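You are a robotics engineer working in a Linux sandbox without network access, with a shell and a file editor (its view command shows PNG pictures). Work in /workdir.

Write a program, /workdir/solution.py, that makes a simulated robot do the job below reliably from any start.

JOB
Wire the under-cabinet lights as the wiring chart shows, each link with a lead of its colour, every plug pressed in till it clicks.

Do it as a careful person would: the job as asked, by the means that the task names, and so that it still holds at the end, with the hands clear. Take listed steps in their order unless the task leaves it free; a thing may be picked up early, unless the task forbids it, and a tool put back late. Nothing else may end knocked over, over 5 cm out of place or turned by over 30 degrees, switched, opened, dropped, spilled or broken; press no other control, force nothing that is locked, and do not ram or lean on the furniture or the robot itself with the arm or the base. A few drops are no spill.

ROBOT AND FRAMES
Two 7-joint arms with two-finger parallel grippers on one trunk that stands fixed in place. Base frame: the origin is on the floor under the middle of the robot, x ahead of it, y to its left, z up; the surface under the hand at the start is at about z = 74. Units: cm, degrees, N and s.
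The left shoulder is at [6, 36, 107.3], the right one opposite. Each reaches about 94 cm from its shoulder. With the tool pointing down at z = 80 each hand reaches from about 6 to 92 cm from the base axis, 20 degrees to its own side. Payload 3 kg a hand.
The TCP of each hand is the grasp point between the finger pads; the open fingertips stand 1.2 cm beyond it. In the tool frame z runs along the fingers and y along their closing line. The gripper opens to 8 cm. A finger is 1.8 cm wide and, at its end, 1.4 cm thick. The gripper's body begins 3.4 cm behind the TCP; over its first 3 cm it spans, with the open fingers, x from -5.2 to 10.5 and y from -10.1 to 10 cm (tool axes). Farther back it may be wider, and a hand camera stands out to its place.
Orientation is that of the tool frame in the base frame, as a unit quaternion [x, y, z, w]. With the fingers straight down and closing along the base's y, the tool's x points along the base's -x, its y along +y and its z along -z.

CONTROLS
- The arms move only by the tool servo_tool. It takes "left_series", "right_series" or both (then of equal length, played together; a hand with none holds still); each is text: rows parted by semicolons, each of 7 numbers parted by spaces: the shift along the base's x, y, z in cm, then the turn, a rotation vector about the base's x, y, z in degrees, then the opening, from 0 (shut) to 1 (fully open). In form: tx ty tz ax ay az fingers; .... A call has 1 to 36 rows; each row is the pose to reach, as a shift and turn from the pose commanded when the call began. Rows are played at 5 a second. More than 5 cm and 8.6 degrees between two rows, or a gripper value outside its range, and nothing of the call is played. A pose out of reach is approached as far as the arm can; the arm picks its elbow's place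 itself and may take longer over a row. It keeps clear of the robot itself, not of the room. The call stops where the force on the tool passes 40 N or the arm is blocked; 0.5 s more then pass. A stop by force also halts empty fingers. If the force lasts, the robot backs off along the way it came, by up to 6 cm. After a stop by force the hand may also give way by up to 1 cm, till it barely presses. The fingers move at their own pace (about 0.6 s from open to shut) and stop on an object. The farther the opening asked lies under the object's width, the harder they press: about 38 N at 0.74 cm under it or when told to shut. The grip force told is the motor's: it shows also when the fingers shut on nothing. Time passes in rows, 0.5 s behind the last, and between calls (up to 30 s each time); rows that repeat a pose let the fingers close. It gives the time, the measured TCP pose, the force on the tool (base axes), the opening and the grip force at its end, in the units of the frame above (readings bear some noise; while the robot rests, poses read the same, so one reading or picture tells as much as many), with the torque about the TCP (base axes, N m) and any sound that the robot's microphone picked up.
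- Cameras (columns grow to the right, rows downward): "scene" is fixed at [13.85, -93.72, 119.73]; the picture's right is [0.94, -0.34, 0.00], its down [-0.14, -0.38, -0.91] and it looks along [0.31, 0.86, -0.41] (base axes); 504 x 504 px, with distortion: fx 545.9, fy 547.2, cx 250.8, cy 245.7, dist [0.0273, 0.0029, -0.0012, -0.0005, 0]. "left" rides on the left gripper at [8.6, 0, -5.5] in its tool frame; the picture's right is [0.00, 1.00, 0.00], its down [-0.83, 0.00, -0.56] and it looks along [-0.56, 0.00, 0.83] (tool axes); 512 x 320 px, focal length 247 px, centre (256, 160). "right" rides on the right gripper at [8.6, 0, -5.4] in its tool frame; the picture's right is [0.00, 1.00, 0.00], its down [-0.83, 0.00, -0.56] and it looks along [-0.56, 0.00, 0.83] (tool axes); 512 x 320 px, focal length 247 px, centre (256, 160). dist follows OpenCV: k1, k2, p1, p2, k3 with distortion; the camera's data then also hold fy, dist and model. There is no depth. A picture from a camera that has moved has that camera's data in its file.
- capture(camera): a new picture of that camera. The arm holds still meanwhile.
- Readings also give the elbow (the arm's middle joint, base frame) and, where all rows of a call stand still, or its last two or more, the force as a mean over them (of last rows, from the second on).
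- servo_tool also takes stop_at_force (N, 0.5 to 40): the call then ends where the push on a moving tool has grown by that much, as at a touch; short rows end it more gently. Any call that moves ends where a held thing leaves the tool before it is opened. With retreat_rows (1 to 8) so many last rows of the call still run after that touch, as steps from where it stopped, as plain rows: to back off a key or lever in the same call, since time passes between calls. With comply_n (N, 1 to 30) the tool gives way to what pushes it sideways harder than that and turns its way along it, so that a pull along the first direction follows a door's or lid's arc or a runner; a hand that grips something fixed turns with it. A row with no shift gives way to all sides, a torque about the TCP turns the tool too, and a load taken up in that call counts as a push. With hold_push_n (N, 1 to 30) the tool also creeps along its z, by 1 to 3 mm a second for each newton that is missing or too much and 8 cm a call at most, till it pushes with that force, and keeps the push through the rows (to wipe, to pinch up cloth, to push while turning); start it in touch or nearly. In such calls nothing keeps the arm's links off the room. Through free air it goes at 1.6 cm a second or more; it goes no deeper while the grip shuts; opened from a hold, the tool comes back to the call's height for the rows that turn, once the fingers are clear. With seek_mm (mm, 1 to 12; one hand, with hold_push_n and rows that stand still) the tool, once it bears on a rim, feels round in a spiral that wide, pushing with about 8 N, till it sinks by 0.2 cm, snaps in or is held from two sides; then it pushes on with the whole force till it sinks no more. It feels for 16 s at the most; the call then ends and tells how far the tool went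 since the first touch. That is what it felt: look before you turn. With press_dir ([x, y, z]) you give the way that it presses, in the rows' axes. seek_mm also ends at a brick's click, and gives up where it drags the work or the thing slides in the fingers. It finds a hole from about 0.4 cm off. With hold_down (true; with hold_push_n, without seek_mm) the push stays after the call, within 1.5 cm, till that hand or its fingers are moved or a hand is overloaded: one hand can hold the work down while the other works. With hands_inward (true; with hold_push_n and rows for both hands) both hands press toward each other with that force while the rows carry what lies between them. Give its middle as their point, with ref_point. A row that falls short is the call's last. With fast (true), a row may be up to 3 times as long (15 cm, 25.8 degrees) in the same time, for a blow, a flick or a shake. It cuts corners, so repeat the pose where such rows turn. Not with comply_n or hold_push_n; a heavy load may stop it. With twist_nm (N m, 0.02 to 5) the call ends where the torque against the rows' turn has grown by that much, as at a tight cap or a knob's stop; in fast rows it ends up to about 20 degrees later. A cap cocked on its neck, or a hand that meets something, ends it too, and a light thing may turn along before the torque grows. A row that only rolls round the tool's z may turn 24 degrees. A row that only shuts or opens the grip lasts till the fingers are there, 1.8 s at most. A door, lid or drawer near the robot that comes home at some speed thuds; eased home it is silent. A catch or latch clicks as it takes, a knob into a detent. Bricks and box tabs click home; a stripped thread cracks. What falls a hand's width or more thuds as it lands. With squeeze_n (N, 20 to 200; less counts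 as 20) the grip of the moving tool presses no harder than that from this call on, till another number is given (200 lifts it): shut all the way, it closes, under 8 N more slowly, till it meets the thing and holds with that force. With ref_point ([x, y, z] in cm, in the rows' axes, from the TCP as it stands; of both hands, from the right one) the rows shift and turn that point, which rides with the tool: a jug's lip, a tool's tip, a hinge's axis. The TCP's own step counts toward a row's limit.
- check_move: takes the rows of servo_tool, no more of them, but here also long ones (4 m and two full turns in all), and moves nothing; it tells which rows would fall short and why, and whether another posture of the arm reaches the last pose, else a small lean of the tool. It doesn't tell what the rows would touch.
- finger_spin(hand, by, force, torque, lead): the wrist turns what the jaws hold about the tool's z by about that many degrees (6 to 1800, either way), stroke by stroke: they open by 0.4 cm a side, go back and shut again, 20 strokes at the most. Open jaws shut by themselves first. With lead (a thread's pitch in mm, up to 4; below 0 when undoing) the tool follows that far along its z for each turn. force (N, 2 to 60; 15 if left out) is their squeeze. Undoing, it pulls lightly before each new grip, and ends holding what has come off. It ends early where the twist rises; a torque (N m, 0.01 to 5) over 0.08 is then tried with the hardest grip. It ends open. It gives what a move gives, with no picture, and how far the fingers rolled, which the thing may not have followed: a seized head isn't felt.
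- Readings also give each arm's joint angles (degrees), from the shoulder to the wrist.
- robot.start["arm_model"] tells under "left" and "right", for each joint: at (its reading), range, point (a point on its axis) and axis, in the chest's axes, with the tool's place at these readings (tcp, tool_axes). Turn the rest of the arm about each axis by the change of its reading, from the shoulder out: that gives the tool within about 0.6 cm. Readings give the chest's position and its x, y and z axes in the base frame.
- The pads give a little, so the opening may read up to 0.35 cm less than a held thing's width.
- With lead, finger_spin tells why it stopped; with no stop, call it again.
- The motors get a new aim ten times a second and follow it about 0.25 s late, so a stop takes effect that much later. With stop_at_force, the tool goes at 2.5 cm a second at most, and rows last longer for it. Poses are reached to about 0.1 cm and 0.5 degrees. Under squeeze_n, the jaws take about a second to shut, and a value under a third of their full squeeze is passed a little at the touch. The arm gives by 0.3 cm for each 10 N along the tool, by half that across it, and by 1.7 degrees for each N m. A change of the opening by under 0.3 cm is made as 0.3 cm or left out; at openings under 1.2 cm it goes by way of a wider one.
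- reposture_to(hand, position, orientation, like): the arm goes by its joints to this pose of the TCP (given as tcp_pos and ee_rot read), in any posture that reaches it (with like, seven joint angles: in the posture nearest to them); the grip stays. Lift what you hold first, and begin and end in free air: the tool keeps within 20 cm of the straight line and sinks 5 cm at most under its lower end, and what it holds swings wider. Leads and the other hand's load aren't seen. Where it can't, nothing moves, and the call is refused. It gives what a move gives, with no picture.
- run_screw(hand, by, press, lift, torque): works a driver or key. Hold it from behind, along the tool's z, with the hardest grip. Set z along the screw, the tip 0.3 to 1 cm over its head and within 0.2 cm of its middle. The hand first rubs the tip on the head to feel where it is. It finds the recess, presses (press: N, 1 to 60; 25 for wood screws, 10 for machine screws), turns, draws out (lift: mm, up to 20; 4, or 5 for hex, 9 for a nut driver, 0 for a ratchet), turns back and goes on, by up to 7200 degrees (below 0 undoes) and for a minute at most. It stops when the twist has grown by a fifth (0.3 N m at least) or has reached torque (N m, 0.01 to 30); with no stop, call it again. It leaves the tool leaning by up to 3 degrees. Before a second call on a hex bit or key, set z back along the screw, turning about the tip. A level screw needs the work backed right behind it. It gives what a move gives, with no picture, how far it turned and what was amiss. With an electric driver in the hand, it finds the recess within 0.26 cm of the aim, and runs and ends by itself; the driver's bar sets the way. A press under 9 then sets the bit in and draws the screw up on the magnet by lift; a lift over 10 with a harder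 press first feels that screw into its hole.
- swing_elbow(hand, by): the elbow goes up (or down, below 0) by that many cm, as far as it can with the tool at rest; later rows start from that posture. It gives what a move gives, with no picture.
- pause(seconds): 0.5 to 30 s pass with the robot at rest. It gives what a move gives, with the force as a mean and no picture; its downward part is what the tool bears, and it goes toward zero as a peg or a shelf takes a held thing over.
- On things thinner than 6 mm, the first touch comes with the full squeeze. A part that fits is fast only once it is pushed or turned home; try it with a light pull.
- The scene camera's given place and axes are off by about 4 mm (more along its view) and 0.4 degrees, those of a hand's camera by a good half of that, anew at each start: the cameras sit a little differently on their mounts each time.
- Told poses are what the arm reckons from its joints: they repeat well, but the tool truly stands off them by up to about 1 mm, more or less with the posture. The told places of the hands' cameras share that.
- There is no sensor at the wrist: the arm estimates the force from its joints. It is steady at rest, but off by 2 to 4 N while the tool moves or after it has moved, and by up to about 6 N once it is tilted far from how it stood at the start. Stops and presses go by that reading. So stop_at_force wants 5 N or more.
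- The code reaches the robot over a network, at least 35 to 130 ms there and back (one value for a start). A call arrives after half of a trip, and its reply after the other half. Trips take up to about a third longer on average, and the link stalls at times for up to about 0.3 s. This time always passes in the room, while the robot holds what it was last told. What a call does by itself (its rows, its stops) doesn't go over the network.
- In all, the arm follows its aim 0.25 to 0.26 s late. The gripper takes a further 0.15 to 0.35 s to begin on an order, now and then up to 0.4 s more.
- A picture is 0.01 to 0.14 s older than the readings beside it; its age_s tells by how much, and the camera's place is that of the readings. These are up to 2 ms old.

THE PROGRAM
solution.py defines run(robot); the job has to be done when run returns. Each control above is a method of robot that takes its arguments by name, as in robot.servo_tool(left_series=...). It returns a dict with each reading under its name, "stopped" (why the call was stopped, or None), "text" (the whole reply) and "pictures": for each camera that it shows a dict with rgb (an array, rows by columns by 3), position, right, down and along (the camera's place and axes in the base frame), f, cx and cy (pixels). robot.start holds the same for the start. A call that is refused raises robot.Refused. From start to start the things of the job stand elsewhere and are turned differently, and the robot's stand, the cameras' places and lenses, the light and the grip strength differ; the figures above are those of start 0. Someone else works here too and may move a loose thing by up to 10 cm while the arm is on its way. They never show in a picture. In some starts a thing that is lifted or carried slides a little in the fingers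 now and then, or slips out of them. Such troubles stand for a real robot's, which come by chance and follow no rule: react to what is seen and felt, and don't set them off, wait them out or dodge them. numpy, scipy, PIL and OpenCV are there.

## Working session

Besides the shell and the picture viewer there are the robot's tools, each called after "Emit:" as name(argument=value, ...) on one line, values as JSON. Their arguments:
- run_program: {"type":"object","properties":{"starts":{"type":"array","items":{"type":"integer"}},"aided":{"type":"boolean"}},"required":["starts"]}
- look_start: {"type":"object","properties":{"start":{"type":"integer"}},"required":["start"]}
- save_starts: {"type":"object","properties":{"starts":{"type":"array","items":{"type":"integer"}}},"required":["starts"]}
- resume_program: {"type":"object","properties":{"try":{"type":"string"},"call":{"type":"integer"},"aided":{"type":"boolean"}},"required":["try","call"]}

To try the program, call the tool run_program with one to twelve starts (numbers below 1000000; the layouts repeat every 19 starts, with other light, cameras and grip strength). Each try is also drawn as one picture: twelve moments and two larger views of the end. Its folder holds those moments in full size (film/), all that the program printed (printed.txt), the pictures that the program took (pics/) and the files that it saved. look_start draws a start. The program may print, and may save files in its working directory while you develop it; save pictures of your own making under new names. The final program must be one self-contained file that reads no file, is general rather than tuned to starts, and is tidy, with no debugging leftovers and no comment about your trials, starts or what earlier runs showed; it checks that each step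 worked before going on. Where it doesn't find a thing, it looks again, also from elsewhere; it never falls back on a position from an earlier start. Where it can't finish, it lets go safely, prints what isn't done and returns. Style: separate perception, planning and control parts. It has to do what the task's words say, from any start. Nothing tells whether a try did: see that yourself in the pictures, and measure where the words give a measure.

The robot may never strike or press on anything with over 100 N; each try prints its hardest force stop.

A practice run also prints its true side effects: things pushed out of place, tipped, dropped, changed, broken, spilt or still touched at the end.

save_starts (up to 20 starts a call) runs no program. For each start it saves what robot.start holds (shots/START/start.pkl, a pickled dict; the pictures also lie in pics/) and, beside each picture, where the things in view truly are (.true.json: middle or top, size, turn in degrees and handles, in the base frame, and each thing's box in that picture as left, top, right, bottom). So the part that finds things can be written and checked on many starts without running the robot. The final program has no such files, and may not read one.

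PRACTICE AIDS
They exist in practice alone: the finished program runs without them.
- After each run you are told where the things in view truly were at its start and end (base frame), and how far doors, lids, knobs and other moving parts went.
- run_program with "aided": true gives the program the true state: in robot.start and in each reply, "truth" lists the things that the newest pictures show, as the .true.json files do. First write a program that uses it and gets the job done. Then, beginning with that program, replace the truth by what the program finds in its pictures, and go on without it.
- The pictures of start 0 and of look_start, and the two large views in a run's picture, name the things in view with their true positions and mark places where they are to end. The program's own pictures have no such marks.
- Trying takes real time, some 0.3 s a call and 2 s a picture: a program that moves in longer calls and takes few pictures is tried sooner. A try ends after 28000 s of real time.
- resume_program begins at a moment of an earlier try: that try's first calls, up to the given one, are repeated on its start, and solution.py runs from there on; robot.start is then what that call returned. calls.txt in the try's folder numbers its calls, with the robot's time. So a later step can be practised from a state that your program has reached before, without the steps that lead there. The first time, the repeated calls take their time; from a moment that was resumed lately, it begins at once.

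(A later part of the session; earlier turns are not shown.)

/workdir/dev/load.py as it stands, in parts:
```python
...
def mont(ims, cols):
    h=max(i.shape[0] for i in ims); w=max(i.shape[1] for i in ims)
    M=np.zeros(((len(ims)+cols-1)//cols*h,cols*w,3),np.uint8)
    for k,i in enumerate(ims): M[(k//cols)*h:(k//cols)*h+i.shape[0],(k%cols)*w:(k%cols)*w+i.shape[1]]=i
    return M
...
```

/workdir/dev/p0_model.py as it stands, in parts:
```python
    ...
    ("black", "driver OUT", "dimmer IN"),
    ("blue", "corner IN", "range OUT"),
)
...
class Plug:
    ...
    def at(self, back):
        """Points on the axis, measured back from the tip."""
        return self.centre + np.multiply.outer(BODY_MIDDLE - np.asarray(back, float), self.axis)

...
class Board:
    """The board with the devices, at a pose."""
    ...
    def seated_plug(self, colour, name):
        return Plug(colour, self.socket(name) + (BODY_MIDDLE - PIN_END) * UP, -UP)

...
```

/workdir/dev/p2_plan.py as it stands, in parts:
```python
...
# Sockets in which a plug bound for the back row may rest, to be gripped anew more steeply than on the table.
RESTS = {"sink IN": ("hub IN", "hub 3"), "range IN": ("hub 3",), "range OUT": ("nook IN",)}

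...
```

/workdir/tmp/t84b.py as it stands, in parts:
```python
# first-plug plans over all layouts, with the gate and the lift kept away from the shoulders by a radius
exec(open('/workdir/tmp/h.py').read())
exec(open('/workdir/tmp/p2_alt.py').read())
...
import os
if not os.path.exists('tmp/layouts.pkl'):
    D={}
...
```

Emit:
run_program(starts=[156,157,158,159,160,161,162,163,164,165,166,167])

```text
start 156: the program ran to its end; ended at 850 s after 346 calls; force stops 0; side effects: none; picture: runs/056_start156/film.png
truly, at the start (base frame, cm): black link lead middle [51.7, 34.7, 74.3]; black barrel plug middle [60.4, 35.4, 74.6], turned -100.0 degrees; black barrel plug middle [59.7, 31.0, 74.6], turned -100.0 degrees; red link lead middle [52.3, 15.1, 74.5]; red barrel plug middle [61.0, 17.2, 74.6], turned -91.0 degrees; red barrel plug middle [60.5, 12.1, 74.7], turned -94.0 degrees; white link lead middle [53.1, 10.2, 74.3]; white barrel plug middle [61.5, 7.6, 74.6], turned -121.0 degrees; white barrel plug middle [59.1, 3.8, 74.6], turned -121.0 degrees; white link lead middle [50.7, -11.6, 74.3]; white barrel plug middle [59.4, -10.5, 74.6], turned -97.0 degrees; white barrel plug middle [58.8, -14.9, 74.6], turned -97.0 degrees; white link lead middle [44.9, -41.8, 74.3]; white barrel plug middle [50.6, -35.2, 74.6], turned -56.0 degrees; white barrel plug middle [53.1, -39.0, 74.6], turned -56.0 degrees; blue link lead middle [50.8, -25.0, 74.3]
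truly, at the end (base frame, cm): black link lead middle [69.8, 19.0, 88.2]; black barrel plug middle [68.9, 16.3, 79.8], turned 69.0 degrees; black barrel plug middle [68.9, 23.5, 80.2], turned 40.0 degrees; red link lead middle [68.0, 6.9, 87.3]; red barrel plug middle [68.9, 9.7, 79.8], turned 151.0 degrees; red barrel plug middle [68.9, 1.8, 79.8], turned 90.0 degrees; white link lead middle [68.1, -14.2, 87.1]; white barrel plug middle [68.9, -10.8, 79.8], turned 150.0 degrees; white barrel plug middle [68.9, -19.2, 79.2], turned 99.0 degrees; white link lead middle [74.8, -5.8, 84.1]; white barrel plug middle [76.9, -11.0, 79.3], turned 89.0 degrees; white barrel plug middle [68.9, -6.6, 79.8], turned 40.0 degrees; white link lead middle [72.6, 3.6, 83.5]; white barrel plug middle [76.9, 3.0, 79.3], turned 80.0 degrees; white barrel plug middle [68.8, -2.4, 79.8], turned 30.0 degrees; blue link lead middle [74.0, -32.9, 85.9]

start 157: the program ran to its end; ended at 939 s after 371 calls; force stops 0; side effects: none; picture: runs/056_start157/film.png
truly, at the start (base frame, cm): black link lead middle [35.6, 27.0, 74.3]; black barrel plug middle [43.4, 31.1, 74.6], turned -77.0 degrees; black barrel plug middle [44.4, 26.7, 74.6], turned -77.0 degrees; red link lead middle [40.2, 11.7, 74.3]; red barrel plug middle [47.6, 16.2, 74.6], turned -74.0 degrees; red barrel plug middle [48.9, 11.8, 74.6], turned -74.0 degrees; white link lead middle [42.8, 3.8, 74.3]; white barrel plug middle [51.5, 4.5, 74.6], turned -100.0 degrees; white barrel plug middle [50.7, 0.1, 74.6], turned -100.0 degrees; white link lead middle [37.4, -10.8, 74.3]; white barrel plug middle [45.2, -6.7, 74.6], turned -77.0 degrees; white barrel plug middle [46.2, -11.1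, 74.6], turned -77.0 degrees; white link lead middle [39.1, -37.2, 74.3]; white barrel plug middle [47.8, -37.7, 74.6], turned -108.0 degrees; white barrel plug middle [46.4, -42.0, 74.6], turned -108.0 degrees; blue link lead middle [43.6, -24.2, 74.3]
truly, at the end (base frame, cm): black link lead middle [57.3, 21.3, 87.2]; black barrel plug middle [58.9, 23.5, 80.2], turned 151.0 degrees; black barrel plug middle [59.0, 16.3, 79.8], turned 101.0 degrees; red link lead middle [59.2, 5.2, 88.1]; red barrel plug middle [58.8, 1.8, 79.9], turned 79.0 degrees; red barrel plug middle [58.9, 9.7, 79.8], turned 20.0 degrees; white link lead middle [62.8, -12.3, 84.3]; white barrel plug middle [58.9, -6.6, 79.8], turned 139.0 degrees; white barrel plug middle [66.9, -11.0, 79.2], turned 89.0 degrees; white link lead middle [62.8, 3.3, 82.5]; white barrel plug middle [66.9, 3.0, 79.2], turned 80.0 degrees; white barrel plug middle [58.9, -2.4, 79.8], turned -20.0 degrees; white link lead middle [59.1, -14.6, 87.2]; white barrel plug middle [58.9, -10.8, 79.8], turned 141.0 degrees; white barrel plug middle [58.9, -19.2, 79.2], turned 81.0 degrees; blue link lead middle [63.6, -34.9, 87.3]

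start 158: the program ran to its end; ended at 890 s after 354 calls; force stops 1, the hardest at 44 N; side effects: none; picture: runs/056_start158/film.png
truly, at the start (base frame, cm): black link lead middle [27.3, 38.7, 74.3]; black barrel plug middle [34.5, 43.6, 74.6], turned -70.0 degrees; black barrel plug middle [36.0, 39.5, 74.6], turned -70.0 degrees; red link lead middle [38.2, 35.9, 74.3]; red barrel plug middle [46.6, 38.8, 74.6], turned -85.0 degrees; red barrel plug middle [46.7, 34.3, 74.6], turned -86.0 degrees; white link lead middle [36.8, 23.6, 74.3]; white barrel plug middle [45.4, 24.8, 74.6], turned -97.0 degrees; white barrel plug middle [44.9, 20.3, 74.6], turned -97.0 degrees; white link lead middle [39.2, 7.4, 74.3]; white barrel plug middle [47.6, 9.6, 74.6], turned -90.0 degrees; white barrel plug middle [47.6, 5.1, 74.6], turned -90.0 degrees; white link lead middle [34.1, -28.5, 74.3]; white barrel plug middle [39.9, -22.0, 74.6], turned -57.0 degrees; white barrel plug middle [42.4, -25.7, 74.6], turned -57.0 degrees; blue link lead middle [34.4, -2.5, 74.3]
truly, at the end (base frame, cm): black link lead middle [56.4, 34.6, 87.7]; black barrel plug middle [53.9, 31.3, 79.8], turned 124.0 degrees; black barrel plug middle [53.9, 38.5, 80.2], turned 100.0 degrees; red link lead middle [53.2, 21.8, 87.4]; red barrel plug middle [53.9, 24.7, 79.8], turned 151.0 degrees; red barrel plug middle [53.9, 16.8, 79.8], turned 90.0 degrees; white link lead middle [57.6, 18.8, 83.5]; white barrel plug middle [61.9, 18.0, 79.2], turned 81.0 degrees; white barrel plug middle [53.9, 12.6, 79.8], turned 41.0 degrees; white link lead middle [57.8, 3.0, 83.5]; white barrel plug middle [53.9, 8.4, 79.8], turned -160.0 degrees; white barrel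 plug middle [61.9, 4.0, 79.2], turned 90.0 degrees; white link lead middle [54.2, 0.5, 87.2]; white barrel plug middle [53.9, 4.2, 79.8], turned 141.0 degrees; white barrel plug middle [53.9, -4.2, 79.2], turned 101.0 degrees; blue link lead middle [59.1, -17.9, 85.7]

start 159: the program ran to its end; ended at 963 s after 375 calls; force stops 2, the hardest at 48 N; side effects: none; picture: runs/056_start159/film.png
truly, at the start (base frame, cm): black link lead middle [40.3, 30.7, 74.3]; black barrel plug middle [47.4, 35.8, 74.6], turned -69.0 degrees; black barrel plug middle [49.0, 31.6, 74.6], turned -69.0 degrees; red link lead middle [47.8, 27.5, 74.3]; red barrel plug middle [56.4, 29.8, 74.6], turned -95.0 degrees; red barrel plug middle [56.0, 25.3, 74.6], turned -95.0 degrees; white link lead middle [43.1, 13.6, 74.3]; white barrel plug middle [51.8, 12.4, 74.6], turned -112.0 degrees; white barrel plug middle [50.0, 8.3, 74.6], turned -112.0 degrees; white link lead middle [48.3, -0.8, 74.3]; white barrel plug middle [55.8, 3.7, 74.6], turned -74.0 degrees; white barrel plug middle [57.1, -0.7, 74.6], turned -74.0 degrees; white link lead middle [45.3, -27.2, 74.3]; white barrel plug middle [53.5, -24.1, 74.6], turned -84.0 degrees; white barrel plug middle [53.9, -28.6, 74.6], turned -84.0 degrees; blue link lead middle [44.3, -14.4, 74.3]
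truly, at the end (base frame, cm): black link lead middle [61.7, 31.6, 87.1]; black barrel plug middle [64.0, 33.5, 80.2], turned 151.0 degrees; black barrel plug middle [63.9, 26.3, 79.9], turned 151.0 degrees; red link lead middle [62.6, 16.5, 87.1]; red barrel plug middle [64.0, 19.7, 79.9], turned 151.0 degrees; red barrel plug middle [63.9, 11.8, 79.8], turned 80.0 degrees; white link lead middle [67.7, 13.7, 83.2]; white barrel plug middle [71.9, 13.0, 79.3], turned 81.0 degrees; white barrel plug middle [63.9, 7.6, 79.8], turned 32.0 degrees; white link lead middle [67.7, -2.2, 83.9]; white barrel plug middle [63.9, 3.4, 79.8], turned 160.0 degrees; white barrel plug middle [71.9, -1.0, 79.2], turned 89.0 degrees; white link lead middle [63.4, -4.5, 87.3]; white barrel plug middle [63.9, -0.9, 79.8], turned 140.0 degrees; white barrel plug middle [63.8, -9.3, 79.3], turned 101.0 degrees; blue link lead middle [68.6, -24.9, 87.4]

start 160: the program ran to its end; ended at 871 s after 351 calls; force stops 0; side effects: none; picture: runs/056_start160/film.png
truly, at the start (base frame, cm): black link lead middle [31.8, 35.8, 74.3]; black barrel plug middle [40.3, 37.4, 74.6], turned -94.0 degrees; black barrel plug middle [40.0, 32.9, 74.6], turned -94.0 degrees; red link lead middle [31.7, 19.3, 74.3]; red barrel plug middle [39.7, 22.7, 74.6], turned -82.0 degrees; red barrel plug middle [40.3, 18.2, 74.6], turned -82.0 degrees; white link lead middle [30.5, 8.4, 74.3]; white barrel plug middle [37.4, 13.7, 74.6], turned -67.0 degrees; white barrel plug middle [39.2, 9.5, 74.6], turned -68.0 degrees; white link lead middle [34.1, 2.1, 74.3]; white barrel plug middle [42.8, 3.3, 74.6], turned -96.0 degrees; white barrel plug middle [42.1, -1.2,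 74.6], turned -96.0 degrees; white link lead middle [38.0, -33.5, 74.3]; white barrel plug middle [43.5, -26.7, 74.6], turned -54.0 degrees; white barrel plug middle [46.1, -30.3, 74.6], turned -54.0 degrees; blue link lead middle [32.9, -16.8, 74.3]
truly, at the end (base frame, cm): black link lead middle [53.5, 29.2, 88.1]; black barrel plug middle [54.0, 26.3, 79.8], turned 11.0 degrees; black barrel plug middle [53.9, 33.5, 80.2], turned -30.0 degrees; red link lead middle [53.1, 16.9, 87.3]; red barrel plug middle [53.9, 19.7, 79.8], turned 151.0 degrees; red barrel plug middle [53.9, 11.8, 79.8], turned 90.0 degrees; white link lead middle [57.7, 13.8, 83.1]; white barrel plug middle [61.9, 13.0, 79.2], turned 80.0 degrees; white barrel plug middle [53.9, 7.6, 79.8], turned 40.0 degrees; white link lead middle [59.9, 4.0, 84.5]; white barrel plug middle [61.9, -1.0, 79.2], turned 80.0 degrees; white barrel plug middle [53.9, 3.4, 79.8], turned 30.0 degrees; white link lead middle [53.3, -4.3, 87.2]; white barrel plug middle [53.9, -0.8, 79.8], turned 141.0 degrees; white barrel plug middle [53.9, -9.2, 79.2], turned 111.0 degrees; blue link lead middle [58.5, -25.1, 87.4]

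start 161: the program ran to its end; ended at 852 s after 348 calls; force stops 0; side effects: none; picture: runs/056_start161/film.png
truly, at the start (base frame, cm): black link lead middle [34.9, 44.7, 74.3]; black barrel plug middle [43.6, 44.1, 74.6], turned -109.0 degrees; black barrel plug middle [42.1, 39.8, 74.6], turned -109.0 degrees; red link lead middle [30.9, 25.2, 74.3]; red barrel plug middle [39.6, 25.1, 74.6], turned -105.0 degrees; red barrel plug middle [38.4, 20.8, 74.6], turned -105.0 degrees; white link lead middle [37.7, 11.7, 74.3]; white barrel plug middle [45.3, 16.1, 74.6], turned -75.0 degrees; white barrel plug middle [46.4, 11.7, 74.6], turned -75.0 degrees; white link lead middle [32.2, 0.6, 74.3]; white barrel plug middle [39.4, 5.6, 74.6], turned -70.0 degrees; white barrel plug middle [40.9, 1.4, 74.6], turned -70.0 degrees; white link lead middle [26.6, -31.2, 74.3]; white barrel plug middle [32.8, -25.0, 74.6], turned -60.0 degrees; white barrel plug middle [35.1, -28.9, 74.6], turned -60.0 degrees; blue link lead middle [34.5, -17.5, 74.3]
truly, at the end (base frame, cm): black link lead middle [53.1, 30.9, 87.7]; black barrel plug middle [53.9, 33.5, 80.2], turned 151.0 degrees; black barrel plug middle [53.9, 26.3, 79.8], turned 100.0 degrees; red link lead middle [55.1, 15.2, 87.9]; red barrel plug middle [53.9, 11.8, 79.8], turned 79.0 degrees; red barrel plug middle [53.9, 19.7, 79.8], turned 50.0 degrees; white link lead middle [58.0, -2.3, 84.4]; white barrel plug middle [53.9, 3.4, 79.8], turned 140.0 degrees; white barrel plug middle [62.0, -1.0, 79.3], turned 90.0 degrees; white link lead middle [57.9, 13.8, 83.1]; white barrel plug middle [61.9, 13.0, 79.2], turned 81.0 degrees; white barrel plug middle [53.9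, 7.6, 79.8], turned 40.0 degrees; white link lead middle [53.4, -4.4, 87.2]; white barrel plug middle [53.9, -0.8, 79.8], turned 141.0 degrees; white barrel plug middle [53.9, -9.2, 79.2], turned 102.0 degrees; blue link lead middle [58.5, -25.1, 87.4]

start 162: the program ran to its end; ended at 973 s after 402 calls; force stops 0; side effects: none; picture: runs/056_start162/film.png
truly, at the start (base frame, cm): black link lead middle [41.7, 26.3, 74.5]; black barrel plug middle [48.3, 32.2, 74.6], turned -62.0 degrees; black barrel plug middle [49.9, 28.6, 74.6], turned -60.0 degrees; red link lead middle [43.5, 21.0, 74.4]; red barrel plug middle [52.1, 21.8, 74.6], turned -100.0 degrees; red barrel plug middle [51.5, 17.2, 74.6], turned -100.0 degrees; white link lead middle [50.5, -0.6, 74.3]; white barrel plug middle [57.3, 4.9, 74.6], turned -65.0 degrees; white barrel plug middle [59.2, 0.8, 74.6], turned -65.0 degrees; white link lead middle [53.0, -8.8, 75.0]; white barrel plug middle [61.5, -7.0, 74.6], turned -95.0 degrees; white barrel plug middle [61.0, -11.4, 74.6], turned -95.0 degrees; white link lead middle [53.1, -23.7, 74.3]; white barrel plug middle [61.3, -26.7, 74.6], turned -125.0 degrees; white barrel plug middle [58.7, -30.4, 74.6], turned -125.0 degrees; blue link lead middle [44.3, -11.3, 74.3]
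truly, at the end (base frame, cm): black link lead middle [72.2, 25.0, 85.9]; black barrel plug middle [68.9, 28.5, 80.2], turned 150.0 degrees; black barrel plug middle [68.8, 21.3, 79.9], turned 70.0 degrees; red link lead middle [66.9, 13.2, 85.1]; red barrel plug middle [68.9, 14.7, 79.8], turned 151.0 degrees; red barrel plug middle [68.9, 6.8, 79.8], turned 81.0 degrees; white link lead middle [73.0, -7.3, 84.1]; white barrel plug middle [68.9, -1.6, 79.8], turned 150.0 degrees; white barrel plug middle [76.9, -6.0, 79.3], turned 90.0 degrees; white link lead middle [66.2, -8.1, 85.6]; white barrel plug middle [68.9, -5.8, 79.8], turned 141.0 degrees; white barrel plug middle [68.9, -14.2, 79.2], turned 90.0 degrees; white link lead middle [72.7, 8.6, 83.2]; white barrel plug middle [76.9, 8.0, 79.3], turned 81.0 degrees; white barrel plug middle [68.9, 2.6, 79.8], turned 31.0 degrees; blue link lead middle [74.5, -27.8, 85.3]
The white link needs another try: something is in the fingers' way.
The black link needs another try: the plug is no longer where it was.

start 163: the program ran to its end; ended at 906 s after 358 calls; force stops 1, the hardest at 40 N; side effects: none; picture: runs/056_start163/film.png
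truly, at the start (base frame, cm): black link lead middle [43.2, 46.1, 74.3]; black barrel plug middle [51.7, 48.5, 74.6], turned -88.0 degrees; black barrel plug middle [51.6, 44.8, 74.6], turned -83.0 degrees; red link lead middle [49.2, 38.3, 74.3]; red barrel plug middle [57.6, 36.2, 74.6], turned -118.0 degrees; red barrel plug middle [55.5, 32.3, 74.6], turned -118.0 degrees; white link lead middle [47.8, 19.0, 74.3]; white barrel plug middle [55.2, 23.7, 74.6], turned -72.0 degrees; white barrel plug middle [56.6, 19.4, 74.6], turned -72.0 degrees; white link lead middle [46.5, 2.9, 74.3]; white barrel plug middle [54.2, 6.9, 74.6], turned -78.0 degrees; white barrel plug middle [55.2, 2.5, 74.6], turned -78.0 degrees; white link lead middle [46.6, -26.2, 74.3]; white barrel plug middle [54.4, -22.2, 74.6], turned -78.0 degrees; white barrel plug middle [55.4, -26.6, 74.6], turned -78.0 degrees; blue link lead middle [38.9, -11.5, 74.3]
truly, at the end (base frame, cm): black link lead middle [64.9, 34.1, 88.2]; black barrel plug middle [63.9, 31.3, 79.8], turned 71.0 degrees; black barrel plug middle [63.9, 38.5, 80.2], turned 51.0 degrees; red link lead middle [63.0, 21.9, 87.3]; red barrel plug middle [63.9, 24.7, 79.8], turned 150.0 degrees; red barrel plug middle [63.8, 16.8, 79.9], turned 90.0 degrees; white link lead middle [70.4, 16.2, 81.7]; white barrel plug middle [71.9, 18.0, 79.2], turned 21.0 degrees; white barrel plug middle [63.9, 12.6, 79.9], turned 30.0 degrees; white link lead middle [68.0, 2.8, 83.1]; white barrel plug middle [63.9, 8.4, 79.8], turned 160.0 degrees; white barrel plug middle [71.9, 4.0, 79.2], turned 90.0 degrees; white link lead middle [61.3, 1.4, 86.0]; white barrel plug middle [63.9, 4.2, 79.9], turned 171.0 degrees; white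 barrel plug middle [63.8, -4.2, 79.3], turned 81.0 degrees; blue link lead middle [68.7, -19.6, 87.3]

start 164: the program ran to its end; ended at 856 s after 354 calls; force stops 0; side effects: none; picture: runs/056_start164/film.png
truly, at the start (base frame, cm): black link lead middle [31.1, 26.4, 74.3]; black barrel plug middle [37.9, 31.8, 74.6], turned -66.0 degrees; black barrel plug middle [39.8, 27.7, 74.6], turned -66.0 degrees; red link lead middle [37.9, 12.0, 74.3]; red barrel plug middle [44.4, 17.8, 74.6], turned -63.0 degrees; red barrel plug middle [46.5, 13.8, 74.6], turned -63.0 degrees; white link lead middle [43.5, 1.5, 74.3]; white barrel plug middle [50.5, 6.7, 74.6], turned -68.0 degrees; white barrel plug middle [52.2, 2.6, 74.6], turned -68.0 degrees; white link lead middle [37.7, -8.7, 74.3]; white barrel plug middle [44.5, -3.2, 74.6], turned -66.0 degrees; white barrel plug middle [46.3, -7.3, 74.6], turned -66.0 degrees; white link lead middle [43.0, -27.9, 74.3]; white barrel plug middle [51.6, -29.5, 74.6], turned -115.0 degrees; white barrel plug middle [49.7, -33.6, 74.6], turned -115.0 degrees; blue link lead middle [41.5, -18.7, 74.3]
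truly, at the end (base frame, cm): black link lead middle [58.1, 26.0, 87.6]; black barrel plug middle [58.9, 28.5, 80.2], turned 151.0 degrees; black barrel plug middle [59.0, 21.3, 79.9], turned 101.0 degrees; red link lead middle [59.2, 10.1, 88.0]; red barrel plug middle [58.9, 6.8, 79.8], turned 78.0 degrees; red barrel plug middle [58.9, 14.7, 79.8], turned -19.0 degrees; white link lead middle [62.8, -7.2, 84.2]; white barrel plug middle [58.9, -1.6, 79.8], turned 160.0 degrees; white barrel plug middle [66.9, -6.0, 79.3], turned 89.0 degrees; white link lead middle [62.9, 8.4, 82.7]; white barrel plug middle [67.0, 8.0, 79.3], turned 80.0 degrees; white barrel plug middle [58.8, 2.6, 79.8], turned -19.0 degrees; white link lead middle [58.8, -9.5, 87.2]; white barrel plug middle [58.9, -5.8, 79.8], turned 140.0 degrees; white barrel plug middle [58.9, -14.2, 79.2], turned 89.0 degrees; blue link lead middle [63.4, -30.0, 87.4]

start 165: the program ran to its end; ended at 906 s after 360 calls; force stops 0; side effects: none; picture: runs/056_start165/film.png
truly, at the start (base frame, cm): black link lead middle [35.4, 34.2, 74.3]; black barrel plug middle [43.4, 37.8, 74.6], turned -80.0 degrees; black barrel plug middle [44.1, 33.4, 74.6], turned -80.0 degrees; red link lead middle [33.6, 15.4, 74.3]; red barrel plug middle [40.7, 20.5, 74.6], turned -69.0 degrees; red barrel plug middle [42.3, 16.3, 74.6], turned -69.0 degrees; white link lead middle [44.1, 7.3, 74.3]; white barrel plug middle [52.4, 9.8, 74.6], turned -88.0 degrees; white barrel plug middle [52.6, 5.3, 74.6], turned -88.0 degrees; white link lead middle [43.1, -8.8, 74.3]; white barrel plug middle [51.8, -7.9, 74.6], turned -99.0 degrees; white barrel plug middle [51.1, -12.4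, 74.6], turned -99.0 degrees; white link lead middle [31.3, -24.7, 74.3]; white barrel plug middle [39.8, -22.8, 74.6], turned -92.0 degrees; white barrel plug middle [39.6, -27.3, 74.6], turned -92.0 degrees; blue link lead middle [30.8, -10.1, 74.3]
truly, at the end (base frame, cm): black link lead middle [58.9, 25.7, 87.7]; black barrel plug middle [58.9, 28.5, 80.2], turned 151.0 degrees; black barrel plug middle [58.9, 21.3, 79.8], turned 71.0 degrees; red link lead middle [59.3, 10.0, 88.0]; red barrel plug middle [58.9, 6.8, 79.8], turned 81.0 degrees; red barrel plug middle [58.9, 14.7, 79.8], turned -30.0 degrees; white link lead middle [62.6, 8.8, 83.3]; white barrel plug middle [66.9, 8.0, 79.2], turned 81.0 degrees; white barrel plug middle [58.9, 2.6, 79.8], turned 41.0 degrees; white link lead middle [64.5, -0.7, 83.7]; white barrel plug middle [66.9, -6.0, 79.2], turned 90.0 degrees; white barrel plug middle [58.9, -1.6, 79.8], turned 30.0 degrees; white link lead middle [58.1, -8.0, 86.0]; white barrel plug middle [58.9, -5.9, 79.9], turned 160.0 degrees; white barrel plug middle [58.9, -14.2, 79.2], turned 102.0 degrees; blue link lead middle [63.5, -29.9, 87.4]

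start 166: the program ran to its end; ended at 881 s after 355 calls; force stops 0; side effects: none; picture: runs/056_start166/film.png
truly, at the start (base frame, cm): black link lead middle [38.2, 23.9, 74.3]; black barrel plug middle [46.4, 27.0, 74.6], turned -84.0 degrees; black barrel plug middle [46.9, 22.6, 74.6], turned -84.0 degrees; red link lead middle [25.7, 4.0, 74.3]; red barrel plug middle [34.0, 6.5, 74.6], turned -88.0 degrees; red barrel plug middle [34.1, 2.0, 74.6], turned -88.0 degrees; white link lead middle [32.7, -6.8, 74.3]; white barrel plug middle [41.3, -5.5, 74.6], turned -96.0 degrees; white barrel plug middle [40.9, -9.9, 74.6], turned -96.0 degrees; white link lead middle [34.4, -19.5, 74.5]; white barrel plug middle [41.7, -15.1, 74.6], turned -72.0 degrees; white barrel plug middle [43.1, -18.8, 74.7], turned -72.0 degrees; white link lead middle [38.3, -39.5, 74.3]; white barrel plug middle [46.8, -37.3, 74.6], turned -90.0 degrees; white barrel plug middle [46.8, -41.8, 74.6], turned -90.0 degrees; blue link lead middle [37.2, -25.4, 74.3]
truly, at the end (base frame, cm): black link lead middle [53.8, 15.7, 87.7]; black barrel plug middle [54.0, 18.4, 80.3], turned 150.0 degrees; black barrel plug middle [53.9, 11.3, 79.8], turned 71.0 degrees; red link lead middle [53.6, 0.2, 88.0]; red barrel plug middle [53.8, -3.2, 79.9], turned 70.0 degrees; red barrel plug middle [54.0, 4.7, 79.8], turned -19.0 degrees; white link lead middle [60.7, -4.4, 82.0]; white barrel plug middle [61.9, -2.0, 79.2], turned 20.0 degrees; white barrel plug middle [53.9, -7.4, 79.8], turned -19.0 degrees; white link lead middle [60.0, -11.0, 84.5]; white barrel plug middle [61.9, -16.0, 79.2], turned 90.0 degrees; white barrel plug middle [53.9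, -11.6, 79.9], turned 40.0 degrees; white link lead middle [52.0, -18.8, 86.5]; white barrel plug middle [53.9, -15.8, 79.8], turned 150.0 degrees; white barrel plug middle [53.9, -24.2, 79.2], turned 90.0 degrees; blue link lead middle [58.5, -40.1, 87.4]

start 167: the program ran to its end; ended at 925 s after 363 calls; force stops 0; side effects: none; picture: runs/056_start167/film.png
truly, at the start (base frame, cm): black link lead middle [37.2, 40.4, 74.3]; black barrel plug middle [45.8, 41.9, 74.6], turned -95.0 degrees; black barrel plug middle [45.4, 37.4, 74.6], turned -95.0 degrees; red link lead middle [40.7, 25.7, 74.3]; red barrel plug middle [48.7, 29.1, 74.6], turned -82.0 degrees; red barrel plug middle [49.4, 24.6, 74.6], turned -82.0 degrees; white link lead middle [45.3, 14.1, 74.3]; white barrel plug middle [53.9, 15.4, 74.6], turned -96.0 degrees; white barrel plug middle [53.4, 10.9, 74.6], turned -96.0 degrees; white link lead middle [47.0, -3.5, 74.3]; white barrel plug middle [55.4, -1.0, 74.6], turned -88.0 degrees; white barrel plug middle [55.5, -5.5, 74.6], turned -88.0 degrees; white link lead middle [42.4, -18.0, 74.3]; white barrel plug middle [50.6, -21.1, 74.6], turned -125.0 degrees; white barrel plug middle [48.0, -24.8, 74.6], turned -125.0 degrees; blue link lead middle [47.1, -11.1, 74.3]
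truly, at the end (base frame, cm): black link lead middle [64.8, 29.1, 88.3]; black barrel plug middle [63.9, 26.3, 79.8], turned 91.0 degrees; black barrel plug middle [63.9, 33.5, 80.2], turned 39.0 degrees; red link lead middle [62.7, 16.9, 87.3]; red barrel plug middle [63.9, 19.7, 79.8], turned 150.0 degrees; red barrel plug middle [63.8, 11.8, 79.9], turned 90.0 degrees; white link lead middle [67.7, 13.7, 83.1]; white barrel plug middle [72.0, 13.0, 79.3], turned 80.0 degrees; white barrel plug middle [63.9, 7.6, 79.8], turned 30.0 degrees; white link lead middle [70.0, 4.0, 84.4]; white barrel plug middle [71.9, -1.0, 79.3], turned 90.0 degrees; white barrel plug middle [63.9, 3.4, 79.8], turned 40.0 degrees; white link lead middle [64.4, -4.6, 87.2]; white barrel plug middle [63.9, -0.8, 79.8], turned 140.0 degrees; white barrel plug middle [63.9, -9.2, 79.2], turned 111.0 degrees; blue link lead middle [68.6, -24.7, 87.3]
```

```bash
cd /workdir; cp solution.py dev/old/v055/solution_final.py; cmp solution.py runs/056_start167/solution.py && echo same; head -c 900 runs/056_start156/calls.txt; echo ...; tail -n 22 runs/056_start156/calls.txt | cut -c1-220; ls runs/056_start156 ; ls runs/056_start156/pics | tail -16; cat dev/vp.py
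```

```text
same
1 2.6 s reposture_to
2 4.7 s reposture_to
3 4.7 s capture
4 7.7 s reposture_to
5 7.8 s check_move
6 9.4 s servo_tool
7 9.5 s capture
8 11.5 s servo_tool
9 11.5 s capture
10 13.3 s servo_tool
11 13.4 s capture
12 15.3 s servo_tool
13 15.4 s capture
14 17.2 s servo_tool
15 17.3 s capture
16 18.6 s servo_tool
17 21.4 s reposture_to
18 25.1 s reposture_to
19 25.2 s check_move
20 26.8 s servo_tool
21 26.9 s capture
22 31.7 s servo_tool
23 33.3 s servo_tool
24 37.0 s reposture_to
25 37.1 s check_move
26 38.9 s servo_tool
27 39.0 s capture
28 41.3 s servo_tool
29 41.4 s capture
30 43.2 s servo_tool
31 43.3 s capture
32 52.1 s servo_tool
33 55.7 s reposture_to
34 55.8 s check_move
35 57.6 s servo_tool
36 57.7 s capture
37 59.6 s servo_tool
38 61.4 s servo_tool
39 63.2 s servo_tool
40 64.8 s servo_tool
41 71.6 s servo_tool
42 74.1 s servo_tool
43 79.0 s servo_tool
44 80.6 s servo_tool
45 81.6 s s...
325 818.5 s reposture_to
326 818.7 s check_move
327 820.1 s servo_tool
328 820.1 s capture
329 822.1 s servo_tool
330 822.2 s capture
331 824.4 s servo_tool
332 824.5 s capture
333 828.6 s servo_tool
334 829.8 s servo_tool
335 832.8 s reposture_to
336 835.7 s reposture_to
337 835.8 s check_move
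338 837.2 s servo_tool
339 837.3 s capture
340 839.3 s servo_tool
341 839.4 s capture
342 841.7 s servo_tool
343 841.8 s capture
344 845.9 s servo_tool
345 847.0 s servo_tool
346 850.3 s reposture_to
calls.txt
film
film.png
pics
printed.txt
solution.py
352_right.json
352_right.png
357_right.json
357_right.png
377_right.json
377_right.png
379_right.json
379_right.png
381_right.json
381_right.png
388_left.json
388_left.png
390_left.json
390_left.png
392_left.json
392_left.png
# montage of a run's own pictures: python dev/vp.py RUN "[numbers]"|list cols scale
import sys,glob,os,cv2,numpy as np
fs=sorted(glob.glob(f'/workdir/runs/{sys.argv[1]}/pics/*.png'),key=lambda f:int(os.path.basename(f).split('_')[0]))
if sys.argv[2]=='list': print(' '.join(os.path.basename(f)[:-4].replace('_left','l').replace('_right','r') for f in fs[:int(sys.argv[3])])); sys.exit()
want=eval(sys.argv[2]); sc=float(sys.argv[4]); cols=int(sys.argv[3]); ims=[]
for f in fs:
    if int(os.path.basename(f).split('_')[0]) in want:
        im=cv2.resize(np.ascontiguousarray(cv2.imread(f)[::-1,::-1]),None,fx=sc,fy=sc,interpolation=cv2.INTER_AREA); cv2.putText(im,os.path.basename(f)[:-4],(4,im.shape[0]-6),0,0.5,(0,255,255),1); ims.append(im)
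h,w=ims[0].shape[:2]; M=np.zeros(((len(ims)+cols-1)//cols*h,cols*w,3),np.uint8)
for k,i in enumerate(ims): M[k//cols*h:k//cols*h+h,k%cols*w:k%cols*w+w]=i
cv2.imwrite('/workdir/tmp/v.png',M)
```

```bash
cd /workdir; cat > tmp/t90.py <<'E'
# blue plugs in the last inspection pictures, with the outline of a fully seated plug drawn from the true board place
exec(open('/workdir/tmp/h.py').read())
import os
prefix=sys.argv[1]; ims=[]
D=pickle.load(open('tmp/layouts.pkl','rb'))
for d in sorted(glob.glob(f'/workdir/runs/{prefix}_start*'))[int(sys.argv[2]):int(sys.argv[3])]:
    k=int(d.split('start')[1])%19; B=Board(*D[k][0])
    fs=sorted(glob.glob(d+'/pics/*.png'),key=lambda f:int(os.path.basename(f).split('_')[0]))[-6:]
    for name in ('corner IN','range OUT'):
        plug=B.seated_plug('blue',name); c=[]
        for f in fs:
            j=json.load(open(f[:-4]+'.json')); j=j.get('camera',j) if isinstance(j.get('camera'),dict) else j
            o=np.array(j['position']); A=np.array([j['right'],j['down'],j['along']]).T
            loc=(plug.at([1.0,3.6])-o)@A; px=np.array([j['cx'],j['cy']])+j['f']*loc[:,:2]/loc[:,2:]
            m=px.mean(0)
            if 45<m[0]<467 and 45<m[1]<275: c.append((loc[0,2],f,m,px))
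        for _,f,m,px in sorted(c,key=lambda t:t[0])[:2]:
            im=cv2.imread(f); x,y=int(m[0])-40,int(m[1])-40; im=cv2.resize(im[y:y+80,x:x+80],None,fx=4,fy=4,interpolation=cv2.INTER_CUBIC)
            for p in px: cv2.circle(im,tuple(((p-[x,y])*4).astype(int).tolist()),2,(0,255,0),-1)
            im=np.ascontiguousarray(im[::-1,::-1]); cv2.putText(im,d[-3:]+' '+name,(4,16),0,0.5,(0,0,255),1); ims.append(im)
        ims+=[np.zeros((320,320,3),np.uint8)]*(2-min(2,len(c)))
cv2.imwrite('tmp/v.png',mont(ims,4))
E
cat runs/056_start156/pics/392_left.json | head -c 600; python tmp/t90.py 056 0 4; cp tmp/v.png tmp/v1.png; python tmp/t90.py 056 4 8; cp tmp/v.png tmp/v2.png; python tmp/t90.py 056 8 12; cp tmp/v.png tmp/v3.png; echo; tail -n 3 runs/056_start*/printed.txt
```

```text
{"position": [50.19, -8.31, 95.81], "right": [-0.3516, 0.9361, 0.0027], "down": [0.5736, 0.2131, 0.791], "along": [0.7399, 0.2797, -0.6118], "f": 246.9, "cx": 256.0, "cy": 160.0, "age_s": 0.039}
==> runs/056_start156/printed.txt <==

==> runs/056_start157/printed.txt <==

==> runs/056_start158/printed.txt <==

==> runs/056_start159/printed.txt <==

==> runs/056_start160/printed.txt <==

==> runs/056_start161/printed.txt <==

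==> runs/056_start162/printed.txt <==
The white link needs another try: something is in the fingers' way.
The black link needs another try: the plug is no longer where it was.

==> runs/056_start163/printed.txt <==

==> runs/056_start164/printed.txt <==

==> runs/056_start165/printed.txt <==

==> runs/056_start166/printed.txt <==

==> runs/056_start167/printed.txt <==
```

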